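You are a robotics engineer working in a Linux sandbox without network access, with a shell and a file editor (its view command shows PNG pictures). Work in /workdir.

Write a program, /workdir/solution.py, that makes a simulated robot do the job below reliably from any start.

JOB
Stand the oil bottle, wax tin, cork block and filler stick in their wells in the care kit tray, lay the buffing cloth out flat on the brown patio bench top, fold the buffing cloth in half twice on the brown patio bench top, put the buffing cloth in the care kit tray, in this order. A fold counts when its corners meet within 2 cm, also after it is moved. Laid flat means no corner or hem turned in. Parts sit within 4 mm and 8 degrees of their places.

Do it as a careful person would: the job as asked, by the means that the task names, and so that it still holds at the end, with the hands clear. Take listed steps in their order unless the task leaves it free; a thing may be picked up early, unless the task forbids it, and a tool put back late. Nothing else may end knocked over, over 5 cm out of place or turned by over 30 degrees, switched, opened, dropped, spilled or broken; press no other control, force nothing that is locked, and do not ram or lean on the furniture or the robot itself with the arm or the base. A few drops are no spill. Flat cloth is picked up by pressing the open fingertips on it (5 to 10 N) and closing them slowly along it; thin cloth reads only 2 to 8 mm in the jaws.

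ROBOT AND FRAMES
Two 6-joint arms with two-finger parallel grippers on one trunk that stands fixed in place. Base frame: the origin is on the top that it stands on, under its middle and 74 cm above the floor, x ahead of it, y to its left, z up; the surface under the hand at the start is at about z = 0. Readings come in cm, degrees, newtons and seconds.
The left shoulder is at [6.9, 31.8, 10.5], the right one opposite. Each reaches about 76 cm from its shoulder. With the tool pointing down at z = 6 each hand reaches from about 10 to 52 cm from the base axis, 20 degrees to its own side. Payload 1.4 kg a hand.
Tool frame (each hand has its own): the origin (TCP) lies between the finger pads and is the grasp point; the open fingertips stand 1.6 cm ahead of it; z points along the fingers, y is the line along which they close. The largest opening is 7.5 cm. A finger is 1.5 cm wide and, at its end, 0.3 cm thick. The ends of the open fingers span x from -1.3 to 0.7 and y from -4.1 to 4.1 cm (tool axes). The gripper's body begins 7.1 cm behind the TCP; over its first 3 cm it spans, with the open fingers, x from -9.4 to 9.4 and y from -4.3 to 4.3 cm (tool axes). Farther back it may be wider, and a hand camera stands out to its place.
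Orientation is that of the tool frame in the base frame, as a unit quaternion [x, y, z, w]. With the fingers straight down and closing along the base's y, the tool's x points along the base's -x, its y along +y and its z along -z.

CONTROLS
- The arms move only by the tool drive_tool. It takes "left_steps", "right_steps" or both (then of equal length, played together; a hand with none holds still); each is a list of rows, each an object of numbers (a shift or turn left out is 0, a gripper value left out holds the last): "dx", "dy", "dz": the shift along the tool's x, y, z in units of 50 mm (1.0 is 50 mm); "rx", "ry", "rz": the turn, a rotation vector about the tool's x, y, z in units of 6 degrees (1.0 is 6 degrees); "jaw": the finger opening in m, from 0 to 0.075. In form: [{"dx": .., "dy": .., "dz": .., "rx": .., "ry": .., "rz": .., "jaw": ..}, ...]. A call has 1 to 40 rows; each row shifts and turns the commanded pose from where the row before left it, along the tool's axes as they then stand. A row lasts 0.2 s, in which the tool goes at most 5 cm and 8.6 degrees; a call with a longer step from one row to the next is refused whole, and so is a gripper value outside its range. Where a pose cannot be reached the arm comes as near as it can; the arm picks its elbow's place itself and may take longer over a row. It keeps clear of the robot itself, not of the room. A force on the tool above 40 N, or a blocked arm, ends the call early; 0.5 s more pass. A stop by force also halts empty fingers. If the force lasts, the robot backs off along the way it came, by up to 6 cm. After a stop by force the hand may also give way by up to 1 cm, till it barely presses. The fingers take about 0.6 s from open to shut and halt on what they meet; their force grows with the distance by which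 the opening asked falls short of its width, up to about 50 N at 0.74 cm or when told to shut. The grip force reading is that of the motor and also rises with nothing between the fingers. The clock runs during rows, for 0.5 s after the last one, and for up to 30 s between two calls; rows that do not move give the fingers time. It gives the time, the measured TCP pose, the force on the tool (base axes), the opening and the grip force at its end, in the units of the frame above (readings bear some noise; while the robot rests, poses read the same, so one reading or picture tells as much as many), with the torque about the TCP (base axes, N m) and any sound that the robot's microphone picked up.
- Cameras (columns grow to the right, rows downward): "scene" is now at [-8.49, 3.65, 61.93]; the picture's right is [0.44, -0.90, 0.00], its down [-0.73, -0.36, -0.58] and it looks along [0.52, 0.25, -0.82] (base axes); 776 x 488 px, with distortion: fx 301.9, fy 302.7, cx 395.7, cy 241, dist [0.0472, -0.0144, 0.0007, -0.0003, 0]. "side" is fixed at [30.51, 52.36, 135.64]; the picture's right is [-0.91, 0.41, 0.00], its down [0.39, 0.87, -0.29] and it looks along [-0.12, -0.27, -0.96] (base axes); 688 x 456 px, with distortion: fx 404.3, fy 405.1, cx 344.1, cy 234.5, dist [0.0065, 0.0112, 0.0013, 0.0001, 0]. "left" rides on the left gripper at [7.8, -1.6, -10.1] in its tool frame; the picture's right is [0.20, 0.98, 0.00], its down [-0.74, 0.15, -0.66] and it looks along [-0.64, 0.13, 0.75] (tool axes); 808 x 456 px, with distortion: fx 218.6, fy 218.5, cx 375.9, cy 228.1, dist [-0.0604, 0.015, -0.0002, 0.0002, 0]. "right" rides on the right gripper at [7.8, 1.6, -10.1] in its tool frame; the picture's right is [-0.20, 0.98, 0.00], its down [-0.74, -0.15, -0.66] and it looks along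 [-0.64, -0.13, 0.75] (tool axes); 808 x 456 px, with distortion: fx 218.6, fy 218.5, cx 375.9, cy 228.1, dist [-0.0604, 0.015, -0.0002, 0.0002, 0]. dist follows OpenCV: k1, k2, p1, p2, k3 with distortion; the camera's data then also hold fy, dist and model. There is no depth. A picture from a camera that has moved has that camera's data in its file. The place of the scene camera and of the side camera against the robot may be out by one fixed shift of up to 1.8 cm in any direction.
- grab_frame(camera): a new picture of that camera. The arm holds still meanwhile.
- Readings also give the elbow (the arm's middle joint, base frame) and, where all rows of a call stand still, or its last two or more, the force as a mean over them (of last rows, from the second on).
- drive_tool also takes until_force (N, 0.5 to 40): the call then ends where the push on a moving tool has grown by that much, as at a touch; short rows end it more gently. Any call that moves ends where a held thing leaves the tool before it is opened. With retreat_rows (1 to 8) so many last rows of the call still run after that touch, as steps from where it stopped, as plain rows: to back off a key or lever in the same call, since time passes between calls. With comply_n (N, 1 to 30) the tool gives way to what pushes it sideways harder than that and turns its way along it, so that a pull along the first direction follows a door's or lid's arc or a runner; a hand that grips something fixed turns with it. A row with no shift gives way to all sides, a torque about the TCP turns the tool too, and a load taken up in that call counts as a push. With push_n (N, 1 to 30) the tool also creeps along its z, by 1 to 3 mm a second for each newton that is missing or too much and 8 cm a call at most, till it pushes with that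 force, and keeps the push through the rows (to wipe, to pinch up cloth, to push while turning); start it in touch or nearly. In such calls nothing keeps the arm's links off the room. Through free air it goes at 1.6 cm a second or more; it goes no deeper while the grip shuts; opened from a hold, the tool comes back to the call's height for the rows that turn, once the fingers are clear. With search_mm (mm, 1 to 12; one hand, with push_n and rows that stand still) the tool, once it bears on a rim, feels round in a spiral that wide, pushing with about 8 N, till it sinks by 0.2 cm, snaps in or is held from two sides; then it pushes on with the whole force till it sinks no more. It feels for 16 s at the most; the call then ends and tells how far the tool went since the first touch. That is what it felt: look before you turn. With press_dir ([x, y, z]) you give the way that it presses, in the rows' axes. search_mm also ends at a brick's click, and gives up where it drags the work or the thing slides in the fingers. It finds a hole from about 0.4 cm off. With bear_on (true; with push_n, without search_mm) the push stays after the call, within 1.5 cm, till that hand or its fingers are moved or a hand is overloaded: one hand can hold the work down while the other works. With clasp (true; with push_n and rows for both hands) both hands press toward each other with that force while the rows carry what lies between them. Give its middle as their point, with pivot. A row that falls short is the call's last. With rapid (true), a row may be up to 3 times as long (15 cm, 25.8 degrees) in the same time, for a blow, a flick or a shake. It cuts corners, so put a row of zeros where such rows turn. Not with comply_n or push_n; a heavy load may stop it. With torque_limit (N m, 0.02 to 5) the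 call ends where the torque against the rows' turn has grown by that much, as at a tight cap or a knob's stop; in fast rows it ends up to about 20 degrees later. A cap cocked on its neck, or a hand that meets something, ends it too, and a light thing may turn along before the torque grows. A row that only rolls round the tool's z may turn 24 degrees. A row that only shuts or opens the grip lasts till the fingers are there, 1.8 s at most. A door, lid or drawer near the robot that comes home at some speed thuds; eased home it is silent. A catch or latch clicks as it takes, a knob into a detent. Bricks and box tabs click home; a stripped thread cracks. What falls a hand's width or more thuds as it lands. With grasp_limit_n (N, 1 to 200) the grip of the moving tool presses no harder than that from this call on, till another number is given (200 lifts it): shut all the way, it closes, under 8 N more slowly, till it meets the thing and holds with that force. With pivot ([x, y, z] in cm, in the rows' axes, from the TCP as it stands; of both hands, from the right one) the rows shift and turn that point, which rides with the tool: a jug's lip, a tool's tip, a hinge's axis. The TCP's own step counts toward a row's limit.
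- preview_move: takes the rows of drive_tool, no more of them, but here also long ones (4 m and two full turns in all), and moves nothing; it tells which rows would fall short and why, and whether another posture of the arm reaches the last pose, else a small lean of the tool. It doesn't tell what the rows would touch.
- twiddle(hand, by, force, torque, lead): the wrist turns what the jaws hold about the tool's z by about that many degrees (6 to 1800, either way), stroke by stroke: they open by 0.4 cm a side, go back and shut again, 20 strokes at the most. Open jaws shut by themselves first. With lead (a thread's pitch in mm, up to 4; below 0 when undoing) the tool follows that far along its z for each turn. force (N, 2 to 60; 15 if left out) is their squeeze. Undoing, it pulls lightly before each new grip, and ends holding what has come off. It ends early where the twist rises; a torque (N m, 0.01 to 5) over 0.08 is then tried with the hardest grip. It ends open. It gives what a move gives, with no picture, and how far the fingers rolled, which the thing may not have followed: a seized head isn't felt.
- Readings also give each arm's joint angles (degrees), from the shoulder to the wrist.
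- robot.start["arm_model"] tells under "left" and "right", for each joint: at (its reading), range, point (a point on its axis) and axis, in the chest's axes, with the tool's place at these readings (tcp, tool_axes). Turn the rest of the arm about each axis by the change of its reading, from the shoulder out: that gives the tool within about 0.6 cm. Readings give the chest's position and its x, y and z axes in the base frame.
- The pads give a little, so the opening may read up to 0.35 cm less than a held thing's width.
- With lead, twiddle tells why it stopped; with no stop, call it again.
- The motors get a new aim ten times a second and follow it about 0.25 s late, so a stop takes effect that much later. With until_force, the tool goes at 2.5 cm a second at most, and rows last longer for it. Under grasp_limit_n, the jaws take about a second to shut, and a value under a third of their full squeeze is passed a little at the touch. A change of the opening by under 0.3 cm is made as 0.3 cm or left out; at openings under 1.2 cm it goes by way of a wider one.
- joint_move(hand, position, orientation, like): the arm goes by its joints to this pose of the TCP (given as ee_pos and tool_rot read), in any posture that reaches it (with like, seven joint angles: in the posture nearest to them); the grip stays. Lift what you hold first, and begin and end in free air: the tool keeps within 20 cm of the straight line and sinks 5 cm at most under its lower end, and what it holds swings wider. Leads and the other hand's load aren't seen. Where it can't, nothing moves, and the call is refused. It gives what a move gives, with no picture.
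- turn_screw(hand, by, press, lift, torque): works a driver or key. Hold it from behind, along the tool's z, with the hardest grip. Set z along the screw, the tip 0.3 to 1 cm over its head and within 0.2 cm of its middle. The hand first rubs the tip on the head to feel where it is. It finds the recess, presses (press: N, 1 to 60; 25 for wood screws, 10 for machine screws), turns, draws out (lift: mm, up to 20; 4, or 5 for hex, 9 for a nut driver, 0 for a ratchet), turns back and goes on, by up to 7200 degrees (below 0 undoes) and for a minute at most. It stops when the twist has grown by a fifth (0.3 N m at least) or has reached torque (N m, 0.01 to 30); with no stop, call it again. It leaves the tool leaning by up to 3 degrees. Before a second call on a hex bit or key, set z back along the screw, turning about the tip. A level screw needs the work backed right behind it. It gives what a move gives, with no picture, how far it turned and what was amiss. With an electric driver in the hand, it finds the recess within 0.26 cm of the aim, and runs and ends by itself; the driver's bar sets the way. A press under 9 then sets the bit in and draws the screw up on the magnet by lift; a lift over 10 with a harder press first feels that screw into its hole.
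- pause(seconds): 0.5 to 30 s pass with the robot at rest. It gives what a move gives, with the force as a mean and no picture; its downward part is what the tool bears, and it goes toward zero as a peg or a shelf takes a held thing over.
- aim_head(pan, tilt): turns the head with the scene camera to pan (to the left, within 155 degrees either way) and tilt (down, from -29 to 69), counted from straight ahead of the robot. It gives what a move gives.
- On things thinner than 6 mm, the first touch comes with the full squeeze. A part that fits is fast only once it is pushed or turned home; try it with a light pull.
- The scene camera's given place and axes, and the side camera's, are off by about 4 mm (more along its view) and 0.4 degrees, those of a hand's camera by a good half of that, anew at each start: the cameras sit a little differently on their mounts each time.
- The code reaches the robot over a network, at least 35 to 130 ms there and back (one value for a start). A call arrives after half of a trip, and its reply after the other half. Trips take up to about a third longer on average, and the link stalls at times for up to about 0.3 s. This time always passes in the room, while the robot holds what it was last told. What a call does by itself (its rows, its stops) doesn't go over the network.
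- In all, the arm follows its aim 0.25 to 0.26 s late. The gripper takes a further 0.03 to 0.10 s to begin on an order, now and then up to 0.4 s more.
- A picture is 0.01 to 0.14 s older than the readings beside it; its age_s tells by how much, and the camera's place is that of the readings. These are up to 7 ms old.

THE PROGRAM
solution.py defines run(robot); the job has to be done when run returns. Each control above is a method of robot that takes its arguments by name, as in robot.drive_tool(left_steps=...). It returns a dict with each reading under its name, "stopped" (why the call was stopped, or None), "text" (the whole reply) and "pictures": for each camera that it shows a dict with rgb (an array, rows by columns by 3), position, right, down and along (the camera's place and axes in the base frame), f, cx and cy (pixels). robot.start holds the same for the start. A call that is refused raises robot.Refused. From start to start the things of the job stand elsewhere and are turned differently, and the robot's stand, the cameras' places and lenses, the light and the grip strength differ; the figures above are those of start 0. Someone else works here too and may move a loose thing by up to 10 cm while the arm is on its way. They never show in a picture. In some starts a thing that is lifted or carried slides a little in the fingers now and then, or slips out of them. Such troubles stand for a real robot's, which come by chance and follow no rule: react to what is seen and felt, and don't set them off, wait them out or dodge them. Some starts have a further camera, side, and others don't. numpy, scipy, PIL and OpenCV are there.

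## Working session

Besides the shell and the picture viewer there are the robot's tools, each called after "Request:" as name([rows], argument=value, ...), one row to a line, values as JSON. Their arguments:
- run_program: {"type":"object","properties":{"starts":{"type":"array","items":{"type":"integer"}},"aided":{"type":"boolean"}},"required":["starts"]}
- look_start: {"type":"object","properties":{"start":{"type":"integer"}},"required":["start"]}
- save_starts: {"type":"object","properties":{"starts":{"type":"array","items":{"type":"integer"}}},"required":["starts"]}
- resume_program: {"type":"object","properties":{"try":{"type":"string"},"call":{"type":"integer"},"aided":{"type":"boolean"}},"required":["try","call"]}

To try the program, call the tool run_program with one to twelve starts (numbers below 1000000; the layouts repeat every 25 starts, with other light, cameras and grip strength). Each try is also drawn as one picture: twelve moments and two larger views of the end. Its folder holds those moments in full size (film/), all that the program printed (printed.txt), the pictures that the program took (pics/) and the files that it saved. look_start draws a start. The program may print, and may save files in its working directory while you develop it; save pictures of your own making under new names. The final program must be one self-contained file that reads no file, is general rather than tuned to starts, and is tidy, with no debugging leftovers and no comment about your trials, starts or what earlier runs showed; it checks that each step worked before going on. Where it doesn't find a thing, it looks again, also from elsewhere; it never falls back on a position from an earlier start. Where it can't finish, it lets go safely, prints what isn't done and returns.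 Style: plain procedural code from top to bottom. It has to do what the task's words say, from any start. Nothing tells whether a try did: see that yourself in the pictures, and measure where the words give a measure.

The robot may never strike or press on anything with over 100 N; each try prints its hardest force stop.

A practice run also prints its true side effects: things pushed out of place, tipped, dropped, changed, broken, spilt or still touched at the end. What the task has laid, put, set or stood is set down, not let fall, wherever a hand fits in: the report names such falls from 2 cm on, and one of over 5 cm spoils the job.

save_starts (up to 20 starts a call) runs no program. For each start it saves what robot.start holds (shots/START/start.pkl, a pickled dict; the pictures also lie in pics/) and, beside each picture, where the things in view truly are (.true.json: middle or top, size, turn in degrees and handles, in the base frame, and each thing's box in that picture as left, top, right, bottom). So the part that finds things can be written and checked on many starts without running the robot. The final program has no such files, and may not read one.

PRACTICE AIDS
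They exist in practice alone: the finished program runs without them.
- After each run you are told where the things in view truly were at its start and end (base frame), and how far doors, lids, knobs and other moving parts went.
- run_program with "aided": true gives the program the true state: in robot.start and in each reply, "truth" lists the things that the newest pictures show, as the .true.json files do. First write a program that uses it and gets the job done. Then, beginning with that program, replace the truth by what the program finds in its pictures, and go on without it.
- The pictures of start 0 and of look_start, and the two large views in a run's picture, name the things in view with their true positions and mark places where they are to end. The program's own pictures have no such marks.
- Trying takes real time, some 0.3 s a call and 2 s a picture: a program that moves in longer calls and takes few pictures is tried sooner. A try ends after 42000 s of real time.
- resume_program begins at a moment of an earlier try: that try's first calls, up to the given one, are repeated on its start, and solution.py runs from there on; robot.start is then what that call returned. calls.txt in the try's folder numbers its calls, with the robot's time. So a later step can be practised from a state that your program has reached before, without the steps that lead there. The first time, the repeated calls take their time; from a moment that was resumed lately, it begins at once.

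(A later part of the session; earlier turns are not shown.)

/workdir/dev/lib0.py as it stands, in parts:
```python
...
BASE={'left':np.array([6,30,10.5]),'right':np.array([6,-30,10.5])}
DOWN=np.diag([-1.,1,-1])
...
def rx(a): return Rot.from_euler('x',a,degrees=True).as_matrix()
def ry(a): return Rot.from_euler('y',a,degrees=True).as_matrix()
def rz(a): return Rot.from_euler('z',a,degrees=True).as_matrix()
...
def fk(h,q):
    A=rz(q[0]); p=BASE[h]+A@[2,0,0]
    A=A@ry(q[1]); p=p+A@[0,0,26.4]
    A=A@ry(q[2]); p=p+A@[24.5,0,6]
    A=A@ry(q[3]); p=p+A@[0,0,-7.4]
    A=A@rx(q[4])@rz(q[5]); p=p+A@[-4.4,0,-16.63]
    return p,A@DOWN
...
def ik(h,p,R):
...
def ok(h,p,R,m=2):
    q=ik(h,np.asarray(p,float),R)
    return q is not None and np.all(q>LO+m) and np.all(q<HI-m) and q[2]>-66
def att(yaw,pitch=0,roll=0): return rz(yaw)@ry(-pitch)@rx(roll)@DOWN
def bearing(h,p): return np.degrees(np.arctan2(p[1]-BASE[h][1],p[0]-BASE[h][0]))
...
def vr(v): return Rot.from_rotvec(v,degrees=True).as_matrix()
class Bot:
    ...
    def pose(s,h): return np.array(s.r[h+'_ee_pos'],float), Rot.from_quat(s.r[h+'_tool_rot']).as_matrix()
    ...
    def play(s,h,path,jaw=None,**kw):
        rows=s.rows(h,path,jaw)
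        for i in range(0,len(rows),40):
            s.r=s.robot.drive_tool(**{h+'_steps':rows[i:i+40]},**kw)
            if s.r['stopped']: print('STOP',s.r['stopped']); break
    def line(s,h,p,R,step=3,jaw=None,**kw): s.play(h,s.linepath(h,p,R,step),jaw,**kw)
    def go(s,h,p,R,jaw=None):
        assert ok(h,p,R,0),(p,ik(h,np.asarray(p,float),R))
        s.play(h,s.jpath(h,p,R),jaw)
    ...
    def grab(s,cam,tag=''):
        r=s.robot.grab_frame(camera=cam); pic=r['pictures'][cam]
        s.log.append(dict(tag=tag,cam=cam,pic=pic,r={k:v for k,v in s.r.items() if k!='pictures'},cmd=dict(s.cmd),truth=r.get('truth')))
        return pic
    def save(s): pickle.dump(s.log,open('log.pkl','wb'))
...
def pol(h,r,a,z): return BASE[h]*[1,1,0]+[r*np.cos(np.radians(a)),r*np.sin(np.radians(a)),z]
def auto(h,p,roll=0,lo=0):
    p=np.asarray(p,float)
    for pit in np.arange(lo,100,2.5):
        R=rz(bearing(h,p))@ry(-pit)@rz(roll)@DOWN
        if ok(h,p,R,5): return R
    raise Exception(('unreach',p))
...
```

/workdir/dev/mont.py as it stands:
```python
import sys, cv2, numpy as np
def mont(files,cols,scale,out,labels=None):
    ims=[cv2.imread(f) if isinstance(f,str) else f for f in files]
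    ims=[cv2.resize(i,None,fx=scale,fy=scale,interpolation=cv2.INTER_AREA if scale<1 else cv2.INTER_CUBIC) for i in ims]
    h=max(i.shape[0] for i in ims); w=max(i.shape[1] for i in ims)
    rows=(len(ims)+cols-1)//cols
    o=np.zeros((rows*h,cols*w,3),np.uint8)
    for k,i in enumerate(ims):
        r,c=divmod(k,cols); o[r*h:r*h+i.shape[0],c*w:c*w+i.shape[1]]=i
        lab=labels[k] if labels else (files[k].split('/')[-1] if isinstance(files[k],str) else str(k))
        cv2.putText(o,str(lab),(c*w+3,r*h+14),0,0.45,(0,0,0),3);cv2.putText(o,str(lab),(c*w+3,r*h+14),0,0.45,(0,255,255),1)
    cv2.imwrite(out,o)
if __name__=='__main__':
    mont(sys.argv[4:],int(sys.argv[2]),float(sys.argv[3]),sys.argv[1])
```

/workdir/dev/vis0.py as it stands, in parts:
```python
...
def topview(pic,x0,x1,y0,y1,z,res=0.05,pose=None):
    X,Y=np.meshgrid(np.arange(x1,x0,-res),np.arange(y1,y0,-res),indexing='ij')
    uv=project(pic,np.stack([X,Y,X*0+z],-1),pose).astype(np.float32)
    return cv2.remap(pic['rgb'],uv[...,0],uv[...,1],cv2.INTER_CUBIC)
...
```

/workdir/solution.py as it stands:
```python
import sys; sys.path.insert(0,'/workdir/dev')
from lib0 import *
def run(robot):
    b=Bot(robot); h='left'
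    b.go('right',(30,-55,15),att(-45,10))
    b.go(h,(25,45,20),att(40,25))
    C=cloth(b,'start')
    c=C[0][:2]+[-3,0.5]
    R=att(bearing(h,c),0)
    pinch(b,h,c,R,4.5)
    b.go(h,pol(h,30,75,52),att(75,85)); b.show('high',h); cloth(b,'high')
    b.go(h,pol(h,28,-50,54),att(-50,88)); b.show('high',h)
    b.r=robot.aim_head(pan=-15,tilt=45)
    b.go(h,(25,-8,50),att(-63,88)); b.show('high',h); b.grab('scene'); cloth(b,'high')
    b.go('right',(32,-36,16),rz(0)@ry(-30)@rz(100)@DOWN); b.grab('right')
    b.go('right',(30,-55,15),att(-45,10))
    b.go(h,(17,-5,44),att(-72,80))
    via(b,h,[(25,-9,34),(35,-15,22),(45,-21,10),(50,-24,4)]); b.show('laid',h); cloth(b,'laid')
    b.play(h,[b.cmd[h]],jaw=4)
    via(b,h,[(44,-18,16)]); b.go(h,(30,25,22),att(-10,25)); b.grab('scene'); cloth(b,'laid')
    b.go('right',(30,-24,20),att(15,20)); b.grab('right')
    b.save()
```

Request:
run_program(starts=[21,1,13], aided=true)

```text
start 21: the program ran to its end; ended at 54 s after 28 calls; force stops 0; side effects: none; picture: runs/009_start21/film.png
truly, at the start (base frame, cm): worktop oil bottle middle [52.4, 38.5, 5.2], turned -26.0 degrees; wax tin middle [58.3, 8.0, 1.9], turned -71.0 degrees; cork block middle [56.2, 18.0, 1.9], turned 177.0 degrees; filler stick middle [44.3, 40.6, 3.4], turned -152.0 degrees; buffing cloth middle [3.2, 60.0, 2.0], its own corners [[16.9, 63.7, 0.3], [3.6, 64.4, 0.1], [-10.0, 63.0, -1.0], [-1.7, 50.4, 0.1]], 24% lying open; brown patio bench top top [27.0, -15.0, 0.0], turned -90.0 degrees; care kit tray top [28.6, 17.0, 0.6], turned -90.0 degrees; care kit tray middle [32.5, 17.0, 1.8], turned 90.0 degrees
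truly, at the end (base frame, cm): worktop oil bottle middle [52.4, 38.5, 5.2], turned -26.0 degrees; wax tin middle [58.3, 8.0, 1.9], turned -71.0 degrees; cork block middle [56.2, 18.0, 1.9], turned 177.0 degrees; filler stick middle [44.3, 40.6, 3.4], turned -152.0 degrees; buffing cloth middle [36.9, -14.1, 1.0], its own corners [[53.4, -30.6, 0.1], [28.8, -15.5, 2.0], [17.3, -2.6, 0.1], [28.8, -8.2, 0.8]], 35% lying open; brown patio bench top top [27.0, -15.0, 0.0], turned -90.0 degrees; care kit tray top [28.6, 17.0, 0.6], turned -90.0 degrees; care kit tray middle [32.5, 17.0, 1.8], turned 90.0 degrees
CLOTH start [[16.9, 63.7, 0.3], [3.6, 64.4, 0.1], [-10.0, 63.0, -1.0], [-1.7, 50.4, 0.1]] 0.24 6.4 {'centre': [3.2, 60.0, 2.0]}
press left t 9.8 p [13.68 63.7   2.4 ] dp [-0.15 -0.21  1.1 ] dR [-0.12  0.34  0.42] dq [ 0.07 -1.05 -0.97  2.21  0.3   0.35] F [0.3, 2.0, 7.5] w 4.48 rt 11
pinch left t 12.2 p [13.57 63.86  2.41] dp [-0.26 -0.05  1.11] dR [0.41 0.77 0.25] dq [ 0.03 -1.18 -0.87  1.81  0.84  0.22] F [0.3, 2.3, 10.6] w 0.84 rt 19
grip 36.7
lift left t 14.0 p [13.63 63.66  4.36] dp [-0.2  -0.25 -1.24] dR [-1.22  0.79  0.25] dq [ 0.03  1.21  1.3  -1.15  0.49  0.23] F [-0.7, -0.7, -2.1] w 0.23 rt 26
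high left t 18.0 p [13.63 59.17 50.7 ] dp [-0.13  0.19 -1.3 ] dR [-1.86  1.45  0.34] dq [-0.06 -0.55  2.24  0.48  0.49 -0.87] F [1.2, -2.5, -2.9] w 0.23 rt 38
CLOTH high [[15.0, 61.9, 52.8], [21.6, 60.0, 25.4], [7.6, 58.0, 9.1], [8.0, 55.4, 24.4]] 0.09 55.0 {'centre': [11.4, 61.6, 32.0]}
high left t 22.5 p [24.22  8.64 53.4 ] dp [ 0.22  0.09 -0.6 ] dR [0.05 0.57 0.32] dq [ 0.84 -1.2   2.79 -1.18 -0.53  0.38] F [1.4, 1.6, -5.8] w 0.23 rt 54
high left t 26.0 p [25.32 -7.14 49.43] dp [ 0.32  0.86 -0.57] dR [0.81 1.1  1.61] dq [ 0.59 -1.18  1.32  1.09  0.99  0.67] F [0.9, 0.2, 3.6] w 0.23 rt 64
CLOTH high [[22.8, -10.0, 51.4], [22.3, -8.3, 23.0], [26.0, -8.7, 7.5], [25.8, -4.3, 22.8]] 0.09 53.5 {'centre': [25.8, -10.5, 30.8]}
laid left t 43.0 p [ 49.01 -23.7    3.72] dp [-0.99  0.3  -0.28] dR [1.53 1.37 0.08] dq [-0.57 -1.42  2.    1.48  0.48  0.44] F [-5.4, 4.9, -0.3] w 0.23 rt 107
CLOTH laid [[48.0, -27.4, 4.0], [28.8, -15.5, 2.1], [17.3, -2.7, 0.1], [28.8, -8.3, 0.8]] 0.32 6.8 {'centre': [36.7, -14.2, 1.3]}
CLOTH laid [[53.4, -30.6, 0.1], [28.8, -15.5, 2.0], [17.3, -2.6, 0.1], [28.8, -8.2, 0.8]] 0.35 3.8 {'centre': [36.9, -14.1, 1.0]}

start 1: the program ran to its end; ended at 55 s after 28 calls; force stops 0; side effects: none; picture: runs/009_start1/film.png
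truly, at the start (base frame, cm): worktop oil bottle middle [59.1, 11.1, 5.2], turned -168.0 degrees; wax tin middle [54.7, -4.2, 1.9], turned 46.0 degrees; cork block middle [46.4, 34.6, 1.9], turned -96.0 degrees; filler stick middle [58.2, 31.2, 3.4], turned 170.0 degrees; buffing cloth middle [6.2, 59.4, 2.0], its own corners [[18.7, 62.2, 0.4], [6.0, 64.0, 0.1], [-6.5, 63.4, 0.1], [1.7, 49.3, 0.1]], 21% lying open; brown patio bench top top [27.0, -15.0, 0.0], turned -90.0 degrees; care kit tray top [28.6, 17.0, 0.6], turned -90.0 degrees; care kit tray middle [32.5, 17.0, 1.8], turned 90.0 degrees
truly, at the end (base frame, cm): worktop oil bottle middle [59.1, 11.1, 5.2], turned -168.0 degrees; wax tin middle [54.7, -4.2, 1.9], turned 46.0 degrees; cork block middle [46.4, 34.6, 1.9], turned -96.0 degrees; filler stick middle [58.2, 31.2, 3.4], turned 170.0 degrees; buffing cloth middle [38.0, -17.2, 1.0], its own corners [[50.1, -33.4, 1.5], [30.6, -14.6, 0.2], [19.2, -6.1, 0.1], [33.1, -15.1, 1.4]], 33% lying open; brown patio bench top top [27.0, -15.0, 0.0], turned -90.0 degrees; care kit tray top [28.6, 17.0, 0.6], turned -90.0 degrees; care kit tray middle [32.5, 17.0, 1.8], turned 90.0 degrees
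CLOTH start [[18.7, 62.2, 0.4], [6.0, 64.0, 0.1], [-6.5, 63.4, 0.1], [1.7, 49.3, 0.1]] 0.21 5.9 {'centre': [6.2, 59.4, 2.0]}
press left t 9.4 p [15.75 62.31  2.55] dp [ 0.14 -0.1   1.25] dR [-0.02 -0.16  0.26] dq [-0.14 -1.01 -1.47  2.45 -0.16  0.4 ] F [0.5, 0.8, 8.0] w 4.49 rt 12
pinch left t 16.0 p [15.5  62.51  2.42] dp [-0.11  0.1   1.12] dR [0.78 0.87 0.01] dq [-0.25 -1.11 -1.08  1.7   1.06  0.26] F [1.2, 2.0, 9.3] w 0.32 rt 42
grip 8.2
lift left t 17.1 p [15.53 62.4   4.26] dp [-0.08 -0.01 -1.34] dR [-0.5   1.06  0.01] dq [-0.26  1.29  1.35 -1.86  0.87  0.27] F [-1.0, -1.1, -2.7] w 0.32 rt 47
high left t 21.1 p [13.73 59.25 50.82] dp [-0.03  0.27 -1.18] dR [-2.23  1.26  0.24] dq [-0.13  0.35  0.68  1.45  0.43 -0.6 ] F [1.2, -0.2, -4.2] w 0.32 rt 60
CLOTH high [[16.7, 58.7, 50.3], [9.4, 67.4, 21.3], [10.1, 57.8, 14.8], [16.7, 59.0, 32.9]] 0.1 52.8 {'centre': [11.5, 60.5, 35.8]}
high left t 25.7 p [24.51  8.53 53.48] dp [ 0.51 -0.02 -0.52] dR [ 0.49  0.19 -0.12] dq [ 1.92 -0.46  1.95 -0.99 -2.03 -0.26] F [1.0, 2.2, -5.2] w 0.29 rt 75
high left t 28.9 p [25.31 -7.1  49.02] dp [ 0.31  0.9  -0.98] dR [1.73 0.92 1.09] dq [ 0.83 -1.34  1.81  1.49  0.25  0.06] F [0.0, 0.5, 2.2] w 0.29 rt 85
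CLOTH high [[20.3, -9.8, 47.4], [25.5, -14.3, 20.2], [22.2, -6.3, 13.0], [19.2, -10.1, 31.5]] 0.09 51.5 {'centre': [24.6, -9.0, 34.0]}
laid left t 45.6 p [ 49.48 -24.07   5.15] dp [-0.52 -0.07  1.15] dR [-0.04  0.08 -0.01] dq [-0.42 -1.45  0.23  1.24  0.3   0.29] F [0.9, -3.3, 2.8] w 0.32 rt 127
CLOTH laid [[44.6, -26.0, 6.2], [30.6, -14.6, 0.2], [19.3, -6.2, 0.1], [33.4, -15.7, 1.2]] 0.3 6.2 {'centre': [37.9, -17.3, 1.4]}
CLOTH laid [[50.1, -33.4, 1.5], [30.6, -14.6, 0.2], [19.2, -6.1, 0.1], [33.1, -15.1, 1.4]] 0.33 3.9 {'centre': [38.0, -17.2, 1.0]}

start 13: the program ran to its end; ended at 63 s after 28 calls; force stops 0; side effects: none; picture: runs/009_start13/film.png
truly, at the start (base frame, cm): worktop oil bottle middle [55.0, 20.6, 5.2], turned 121.0 degrees; wax tin middle [57.1, 2.3, 1.9], turned 141.0 degrees; cork block middle [47.6, -9.1, 1.9], turned 57.0 degrees; filler stick middle [42.6, 36.3, 3.4], turned 29.0 degrees; buffing cloth middle [14.4, 60.8, 2.2], its own corners [[27.1, 65.3, 0.2], [14.0, 65.6, 0.1], [1.5, 63.8, 0.2], [10.2, 53.0, 0.1]], 20% lying open; brown patio bench top top [27.0, -15.0, 0.0], turned -90.0 degrees; care kit tray top [28.6, 17.0, 0.6], turned -90.0 degrees; care kit tray middle [32.5, 17.0, 1.8], turned 90.0 degrees
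truly, at the end (base frame, cm): worktop oil bottle middle [55.0, 20.6, 5.2], turned 121.0 degrees; wax tin middle [57.1, 2.3, 1.9], turned 141.0 degrees; cork block middle [47.6, -9.1, 1.9], turned 57.0 degrees; filler stick middle [42.6, 36.3, 3.4], turned 29.0 degrees; buffing cloth middle [36.1, -13.1, 1.0], its own corners [[52.8, -27.2, 2.4], [32.2, -14.4, 0.1], [19.9, -4.4, 0.3], [26.2, -6.4, 3.2]], 30% lying open; brown patio bench top top [27.0, -15.0, 0.0], turned -90.0 degrees; care kit tray top [28.6, 17.0, 0.6], turned -90.0 degrees; care kit tray middle [32.5, 17.0, 1.8], turned 90.0 degrees
CLOTH start [[27.1, 65.3, 0.2], [14.0, 65.6, 0.1], [1.5, 63.8, 0.2], [10.2, 53.0, 0.1]] 0.2 6.6 {'centre': [14.4, 60.8, 2.2]}
press left t 9.9 p [23.78 65.55  2.  ] dp [-0.18  0.02  0.7 ] dR [ 1.24 -0.05  0.67] dq [ 0.09 -1.69  1.06 -0.49  0.52  0.57] F [0.5, 0.1, 5.4] w 4.5 rt 10
pinch left t 21.5 p [23.44 65.67  1.95] dp [-0.52  0.14  0.65] dR [1.76 1.08 0.42] dq [ 0.07 -1.73  1.26 -0.61  1.76  0.34] F [-0.1, 0.2, 8.6] w 0.45 rt 55
grip 7.3
lift left t 23.3 p [23.73 65.57  4.66] dp [-0.23  0.04 -0.94] dR [0.82 0.64 0.32] dq [-0.03 -0.54  2.96 -2.87  0.94  0.35] F [-2.9, -4.9, -1.1] w 0.23 rt 61
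high left t 27.3 p [13.98 58.72 49.91] dp [ 0.22 -0.26 -2.09] dR [-2.54  0.28 -0.71] dq [-0.15 -2.68  6.04 -0.83 -0.6   0.33] F [1.6, -0.8, -3.6] w 0.23 rt 73
CLOTH high [[14.8, 60.1, 50.6], [16.4, 61.1, 26.3], [8.8, 56.5, 5.8], [13.0, 54.7, 17.2]] 0.08 50.6 {'centre': [13.8, 59.3, 28.3]}
high left t 31.9 p [24.83  8.5  52.23] dp [ 0.83 -0.05 -1.77] dR [0.76 1.66 1.56] dq [ 1.07 -2.24  6.54 -2.64  0.45  0.79] F [1.2, -0.2, -0.1] w 0.23 rt 87
high left t 35.5 p [24.97 -7.53 49.04] dp [-0.03  0.47 -0.96] dR [0.82 1.3  0.52] dq [ 0.24 -1.53  2.79  0.06  0.24  0.81] F [0.9, 0.3, 4.5] w 0.23 rt 95
CLOTH high [[26.0, -9.7, 49.3], [26.0, -12.7, 25.3], [26.4, -5.2, 4.3], [23.4, -6.6, 15.9]] 0.07 49.5 {'centre': [26.3, -9.3, 27.1]}
laid left t 52.5 p [ 49.   -23.94   4.3 ] dp [-1.    0.06  0.3 ] dR [ 0.71  0.57 -0.15] dq [-0.71 -2.3   3.19  0.02  0.47  0.3 ] F [-5.6, 6.4, 0.9] w 0.23 rt 134
CLOTH laid [[50.4, -26.0, 3.8], [32.2, -14.4, 0.1], [19.8, -4.4, 0.3], [26.2, -6.5, 3.2]] 0.3 4.7 {'centre': [36.1, -13.1, 1.1]}
CLOTH laid [[52.8, -27.2, 2.4], [32.2, -14.4, 0.1], [19.9, -4.4, 0.3], [26.2, -6.4, 3.2]] 0.3 4.6 {'centre': [36.1, -13.1, 1.0]}
```

```bash
cd /workdir; cat > dev/t6.py <<'E'
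from vis0 import *
from mont import mont
ims=[]
for s in (21,1,13):
    L=pickle.load(open(f'../runs/009_start{s}/log.pkl','rb'))
    sc=[l for l in L if l['cam']=='scene']; rt=[l for l in L if l['cam']=='right']
    ims+=[sc[0]['pic']['rgb'][:456,150:650,::-1],rt[0]['pic']['rgb'][:,150:650,::-1],topview(sc[1]['pic'],10,60,-45,10,0,0.11)[...,::-1],rt[1]['pic']['rgb'][:,150:650,::-1]]
mont(ims,4,0.95,'m1.png')
E
cd dev; python3 t6.py; stat -c '%y %n' ../runs/009_*/printed.txt ../runs/009_*/solution.py
```

```text
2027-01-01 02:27:40.614821285 +0000 ../runs/009_start1/printed.txt
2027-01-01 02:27:48.910821682 +0000 ../runs/009_start13/printed.txt
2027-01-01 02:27:22.394820414 +0000 ../runs/009_start21/printed.txt
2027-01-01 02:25:23.609829163 +0000 ../runs/009_start1/solution.py
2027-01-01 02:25:23.165682561 +0000 ../runs/009_start13/solution.py
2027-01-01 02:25:23.876516440 +0000 ../runs/009_start21/solution.py
```

View /workdir/dev/m1.png

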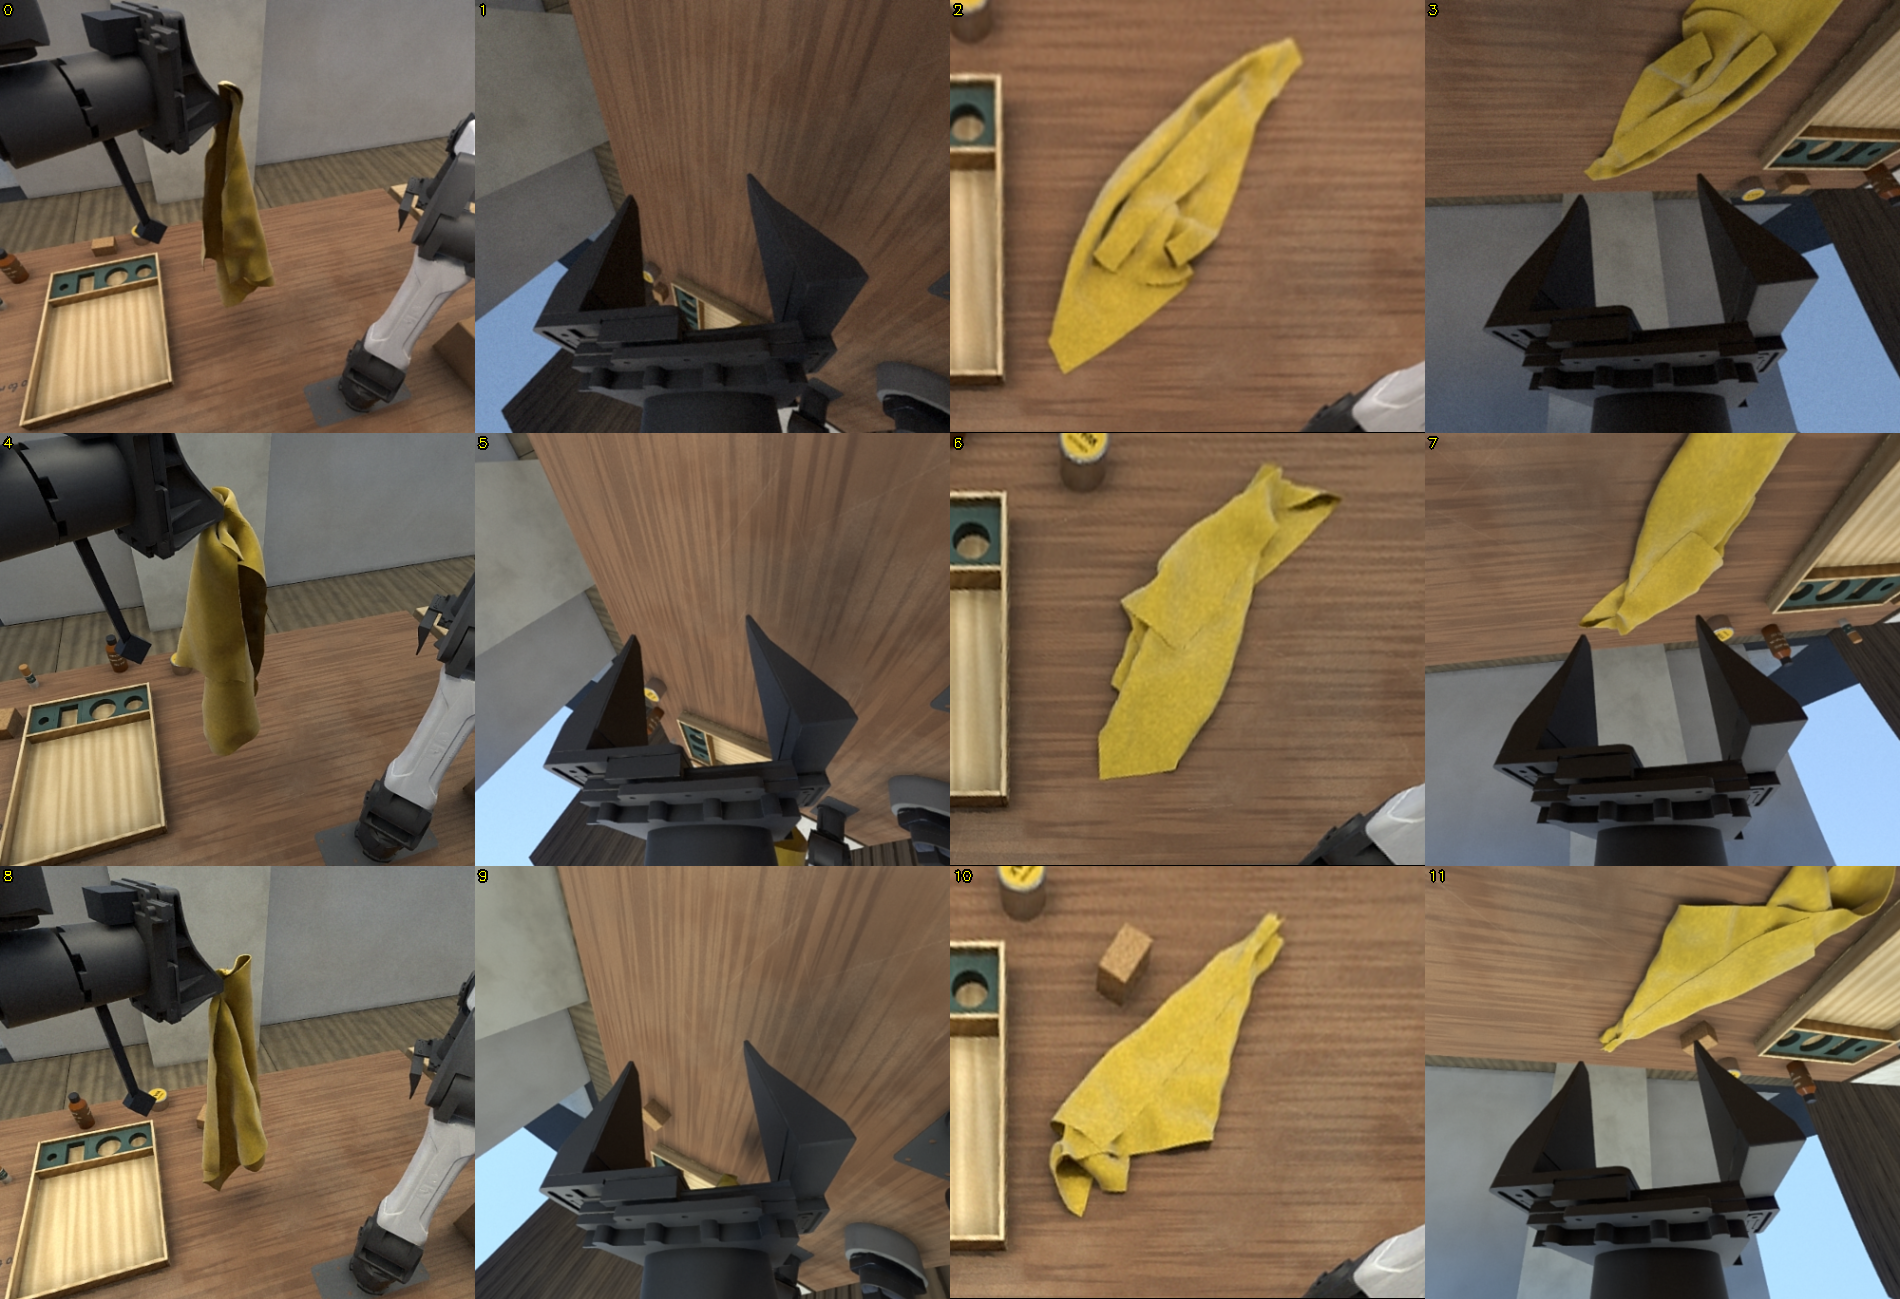

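```bash
cd /workdir
cat > solution.py <<'E'
import sys; sys.path.insert(0,'/workdir/dev')
from lib0 import *
def run(robot):
    b=Bot(robot)
    tray=[t for t in b.r['truth'] if t['name']=='care kit tray']
    T=np.array(tray[0]['centre'] if 'centre' in tray[0] else np.array(tray[0]['top'])+[3.9,0,0])*[1,1,0]
    for h in BASE:
        p,R=b.pose(h); b.line(h,p+[0,0,2.5],R@vr([0,0,0])); 
        p=p+[0,0,12]; b.line(h,p,auto(h,p))
    b.go('left',pol('left',30,60,24),att(60,25)); b.go('right',pol('right',30,-40,24),att(-40,25))
    b.r=robot.aim_head(pan=15,tilt=48); b.grab('scene','survey')
    h='left'
    for p,dy,pit,ro in [((0,4,20),0,20,0),((12,-4,19),0,25,0),((-8,-8,17),40,10,0),((8,8,19),-40,20,0),((2,-14,20),60,25,0),((14,0,22),0,40,0),((-4,0,17),0,10,20),((6,-6,18),-70,20,-15)]:
        p=T+p; R=rz(bearing(h,p))@ry(-pit)@rx(ro)@rz(dy)@DOWN
        if not ok(h,p,R): print('no',p,dy,pit); continue
        b.go(h,p,R); b.r=robot.pause(seconds=.5); b.grab(h,'cal')
    p=T+[8,0,15]; b.go(h,p,auto(h,p))
    q0=ik(h,*b.cmd[h]); fr=[]
    rng=np.random.default_rng(0); q=q0.copy()
    for k in range(40):
        q=q+rng.choice([-1,1],6)*rng.uniform(0.1,2.2,6)*[.6,.8,1,1,1,2]-0.25*(q-q0)
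        b.play(h,[fk(h,q)]); a=b.r
        if k%4==0: b.r=robot.pause(seconds=.7)
        fr.append((q,ik(h,np.array(a[h+'_ee_pos']),Rot.from_quat(a[h+'_tool_rot']).as_matrix()),ik(h,*b.pose(h)),b.q(h)))
    pickle.dump(fr,open('fr.pkl','wb'))
    b.go('left',pol('left',30,60,24),att(60,25))
    h='right'
    for p,dy,pit,ro in [((0,-14,22),0,35,0),((-10,-14,20),0,20,0),((-4,-22,18),30,15,0),((6,-20,20),50,25,0),((-12,-8,22),-40,30,0),((0,-32,14),70,5,0),((-12,-28,14),20,10,0),((8,-30,14),80,10,0)]:
        p=T+p; R=rz(bearing(h,p))@ry(-pit)@rx(ro)@rz(dy)@DOWN
        if not ok(h,p,R): print('no',p,dy,pit); continue
        b.go(h,p,R); b.r=robot.pause(seconds=.5); b.grab(h,'cal')
    b.log.append(dict(tag='start',T=T,start={k:v for k,v in robot.start.items()},cam=None))
    b.save()
E
```

```text
(no output)
```

Request:
run_program(starts=[8,13,3,12,20], aided=true)

```text
start 8: the program ran to its end; ended at 120 s after 108 calls; force stops 0; side effects: none; picture: runs/010_start8/film.png
truly, at the start (base frame, cm): worktop oil bottle middle [42.6, 29.3, 5.2], turned 31.0 degrees; wax tin middle [42.1, -13.8, 1.9], turned 126.0 degrees; cork block middle [50.9, 5.6, 1.9], turned 99.0 degrees; filler stick middle [49.2, 17.9, 3.4], turned 178.0 degrees; buffing cloth middle [1.6, 58.6, 2.2], its own corners [[14.3, 62.4, 0.4], [2.4, 64.9, 0.1], [-9.1, 63.7, 0.1], [-3.6, 49.6, 0.1]], 21% lying open; brown patio bench top top [22.0, -20.0, 0.0], turned -90.0 degrees; care kit tray top [23.6, 12.0, 0.6], turned -90.0 degrees; care kit tray middle [27.5, 12.0, 1.8], turned 90.0 degrees
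truly, at the end (base frame, cm): worktop oil bottle middle [42.6, 29.3, 5.2], turned 31.0 degrees; wax tin middle [42.1, -13.8, 1.9], turned 126.0 degrees; cork block middle [50.9, 5.6, 1.9], turned 99.0 degrees; filler stick middle [49.2, 17.9, 3.4], turned 178.0 degrees; buffing cloth middle [1.6, 58.6, 2.2], its own corners [[14.3, 62.4, 0.4], [2.4, 64.9, 0.1], [-9.1, 63.7, 0.1], [-3.6, 49.6, 0.1]], 21% lying open; brown patio bench top top [22.0, -20.0, 0.0], turned -90.0 degrees; care kit tray top [23.6, 12.0, 0.6], turned -90.0 degrees; care kit tray middle [27.5, 12.0, 1.8], turned 90.0 degrees

start 13: the program ran to its end; ended at 123 s after 108 calls; force stops 0; side effects: none; picture: runs/010_start13/film.png
truly, at the start (base frame, cm): worktop oil bottle middle [55.0, 20.6, 5.2], turned 121.0 degrees; wax tin middle [57.1, 2.3, 1.9], turned 141.0 degrees; cork block middle [47.6, -9.1, 1.9], turned 57.0 degrees; filler stick middle [42.6, 36.3, 3.4], turned 29.0 degrees; buffing cloth middle [14.4, 60.8, 2.2], its own corners [[27.1, 65.3, 0.2], [14.0, 65.6, 0.1], [1.5, 63.8, 0.2], [10.2, 53.0, 0.1]], 20% lying open; brown patio bench top top [27.0, -15.0, 0.0], turned -90.0 degrees; care kit tray top [28.6, 17.0, 0.6], turned -90.0 degrees; care kit tray middle [32.5, 17.0, 1.8], turned 90.0 degrees
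truly, at the end (base frame, cm): worktop oil bottle middle [55.0, 20.6, 5.2], turned 121.0 degrees; wax tin middle [57.1, 2.3, 1.9], turned 141.0 degrees; cork block middle [47.6, -9.1, 1.9], turned 57.0 degrees; filler stick middle [42.6, 36.3, 3.4], turned 29.0 degrees; buffing cloth middle [14.4, 60.8, 2.2], its own corners [[27.1, 65.3, 0.2], [14.0, 65.6, 0.1], [1.5, 63.8, 0.2], [10.2, 53.0, 0.1]], 20% lying open; brown patio bench top top [27.0, -15.0, 0.0], turned -90.0 degrees; care kit tray top [28.6, 17.0, 0.6], turned -90.0 degrees; care kit tray middle [32.5, 17.0, 1.8], turned 90.0 degrees

start 3: the program ran to its end; ended at 125 s after 108 calls; force stops 0; side effects: none; picture: runs/010_start3/film.png
truly, at the start (base frame, cm): worktop oil bottle middle [55.5, 34.7, 5.2], turned 19.0 degrees; wax tin middle [54.6, 17.0, 1.9], turned 84.0 degrees; cork block middle [43.9, -9.1, 1.9], turned 10.0 degrees; filler stick middle [51.9, 7.6, 3.4], turned 30.0 degrees; buffing cloth middle [12.0, 70.8, 2.0], its own corners [[25.5, 74.9, 0.3], [13.2, 75.7, 0.1], [1.7, 78.3, 0.1], [7.1, 63.5, 0.3]], 24% lying open; brown patio bench top top [27.0, -10.0, 0.0], turned -90.0 degrees; care kit tray top [28.6, 22.0, 0.6], turned -90.0 degrees; care kit tray middle [32.5, 22.0, 1.8], turned 90.0 degrees; care kit carton middle [4.5, -56.0, 5.5], turned 96.0 degrees
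truly, at the end (base frame, cm): worktop oil bottle middle [55.5, 34.7, 5.2], turned 19.0 degrees; wax tin middle [54.6, 17.0, 1.9], turned 84.0 degrees; cork block middle [43.9, -9.1, 1.9], turned 10.0 degrees; filler stick middle [51.9, 7.6, 3.4], turned 30.0 degrees; buffing cloth middle [12.0, 70.8, 2.0], its own corners [[25.5, 74.9, 0.3], [13.2, 75.7, 0.1], [1.7, 78.3, 0.1], [7.1, 63.5, 0.3]], 24% lying open; brown patio bench top top [27.0, -10.0, 0.0], turned -90.0 degrees; care kit tray top [28.6, 22.0, 0.6], turned -90.0 degrees; care kit tray middle [32.5, 22.0, 1.8], turned 90.0 degrees

start 12: the program ran to its end; ended at 116 s after 108 calls; force stops 0; side effects: none; picture: runs/010_start12/film.png
truly, at the start (base frame, cm): worktop oil bottle middle [54.3, 3.3, 5.2], turned -174.0 degrees; wax tin middle [45.8, -11.7, 1.9], turned -175.0 degrees; cork block middle [49.3, 11.5, 1.9], turned -15.0 degrees; filler stick middle [39.9, -10.2, 3.4], turned -111.0 degrees; buffing cloth middle [0.2, 52.2, 2.1], its own corners [[12.3, 54.7, 0.1], [0.3, 57.3, 0.1], [-11.4, 57.5, 0.1], [-6.1, 43.8, 0.2]], 21% lying open; brown patio bench top top [22.0, -20.0, 0.0], turned -90.0 degrees; care kit tray top [23.6, 12.0, 0.6], turned -90.0 degrees; care kit tray middle [27.5, 12.0, 1.8], turned 90.0 degrees
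truly, at the end (base frame, cm): worktop oil bottle middle [54.3, 3.3, 5.2], turned -174.0 degrees; wax tin middle [45.8, -11.7, 1.9], turned -175.0 degrees; cork block middle [49.3, 11.5, 1.9], turned -15.0 degrees; filler stick middle [39.9, -10.2, 3.4], turned -111.0 degrees; buffing cloth middle [0.2, 52.2, 2.1], its own corners [[12.3, 54.7, 0.1], [0.3, 57.3, 0.1], [-11.4, 57.5, 0.1], [-6.1, 43.8, 0.2]], 21% lying open; brown patio bench top top [22.0, -20.0, 0.0], turned -90.0 degrees; care kit tray top [23.6, 12.0, 0.6], turned -90.0 degrees; care kit tray middle [27.5, 12.0, 1.8], turned 90.0 degrees

start 20: the program ran to its end; ended at 119 s after 108 calls; force stops 0; side effects: none; picture: runs/010_start20/film.png
truly, at the start (base frame, cm): worktop oil bottle middle [54.9, 27.0, 5.2], turned 121.0 degrees; wax tin middle [54.9, 17.5, 1.9], turned 81.0 degrees; cork block middle [48.0, -3.4, 1.9], turned -108.0 degrees; filler stick middle [48.5, 38.5, 3.4], turned -23.0 degrees; buffing cloth middle [6.5, 66.5, 2.2], its own corners [[18.7, 67.6, 0.4], [6.1, 70.8, 0.1], [-6.8, 70.0, 0.1], [5.2, 55.6, 0.1]], 20% lying open; brown patio bench top top [27.0, -10.0, 0.0], turned -90.0 degrees; care kit tray top [28.6, 22.0, 0.6], turned -90.0 degrees; care kit tray middle [32.5, 22.0, 1.8], turned 90.0 degrees; care kit carton middle [4.5, -56.0, 5.5], turned 96.0 degrees
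truly, at the end (base frame, cm): worktop oil bottle middle [54.9, 27.0, 5.2], turned 121.0 degrees; wax tin middle [54.9, 17.5, 1.9], turned 81.0 degrees; cork block middle [48.0, -3.4, 1.9], turned -108.0 degrees; filler stick middle [48.5, 38.5, 3.4], turned -23.0 degrees; buffing cloth middle [6.5, 66.5, 2.2], its own corners [[18.7, 67.6, 0.4], [6.1, 70.8, 0.1], [-6.8, 70.0, 0.1], [5.2, 55.6, 0.1]], 20% lying open; brown patio bench top top [27.0, -10.0, 0.0], turned -90.0 degrees; care kit tray top [28.6, 22.0, 0.6], turned -90.0 degrees; care kit tray middle [32.5, 22.0, 1.8], turned 90.0 degrees
```

```bash
cd /workdir/dev; cat > t7.py <<'E'
from lib0 import *
im=np.full((5*260,6*300,3),255,np.uint8)
for i,s in enumerate((8,13,3,12,20)):
    fr=pickle.load(open(f'../runs/010_start{s}/fr.pkl','rb'))
    C=np.array([f[0] for f in fr]);A=np.array([f[1] for f in fr]);B=np.array([f[2] for f in fr]);J=np.array([f[3] for f in fr])
    print(s,'creep',np.abs(B-A)[::4].mean(0),'ik-vs-read',np.std(B-J,0))
    out=[]
    for j in range(6):
        def sim(x):
            q=B[0,j];e=[]
            for k in range(1,len(C)):
                q=np.clip(B[k-1,j],C[k,j]+x[0]-x[1],C[k,j]+x[0]+x[1]); e.append(q-A[k,j])
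            return np.array(e)
        from scipy.optimize import least_squares
        r=least_squares(sim,[np.mean(A[:,j]-C[:,j]),.3]); out.append((*r.x,np.std(r.fun)))
        for k in range(1,len(C)):
            dq=A[k,j]-B[k-1,j]; lag=C[k,j]-A[k,j]
            cv2.circle(im,(int(j*300+150+dq*50),int(i*260+130-lag*40)),2,(0,0,200),-1)
        cv2.line(im,(j*300,i*260+130),(j*300+290,i*260+130),(0,0,0));cv2.line(im,(j*300+150,i*260),(j*300+150,i*260+250),(0,0,0))
    print(np.array(out).T)
cv2.imwrite('m1.png',im[:780])
E
python3 t7.py
```

```text
8 creep [0.05 0.08 0.12 0.17 0.08 0.43] ik-vs-read [0.03 0.07 0.09 0.08 0.04 0.06]
[[ 0.05  0.11  0.55 -0.18  0.   -0.  ]
 [ 0.38  1.38  0.86  0.95  0.85  1.27]
 [ 0.11  0.12  0.24  0.19  0.14  0.27]]
13 creep [0.05 0.07 0.11 0.17 0.13 0.29] ik-vs-read [0.04 0.06 0.09 0.07 0.05 0.05]
[[-0.03  0.37 -0.07  0.31 -0.02  0.07]
 [ 0.49  1.46  0.85  1.    0.77  1.22]
 [ 0.15  0.15  0.35  0.23  0.14  0.24]]
3 creep [0.04 0.07 0.12 0.16 0.08 0.34] ik-vs-read [0.03 0.06 0.09 0.07 0.06 0.06]
[[ 0.02  0.17  0.19  0.13  0.01 -0.06]
 [ 0.44  1.45  0.98  0.96  0.9   1.16]
 [ 0.11  0.1   0.21  0.18  0.13  0.23]]
12 creep [0.06 0.06 0.08 0.16 0.11 0.36] ik-vs-read [0.05 0.07 0.1  0.07 0.06 0.06]
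[[ 0.02  0.35 -0.01  0.06 -0.03  0.05]
 [ 0.48  1.34  1.25  1.21  0.79  1.3 ]
 [ 0.12  0.16  0.21  0.18  0.12  0.21]]
20 creep [0.05 0.1  0.13 0.25 0.11 0.35] ik-vs-read [0.04 0.06 0.08 0.07 0.06 0.05]
[[-0.09 -0.01  0.51 -0.08 -0.02 -0.04]
 [ 0.44  1.52  0.86  0.9   0.83  1.13]
 [ 0.12  0.12  0.26  0.22  0.14  0.25]]
```

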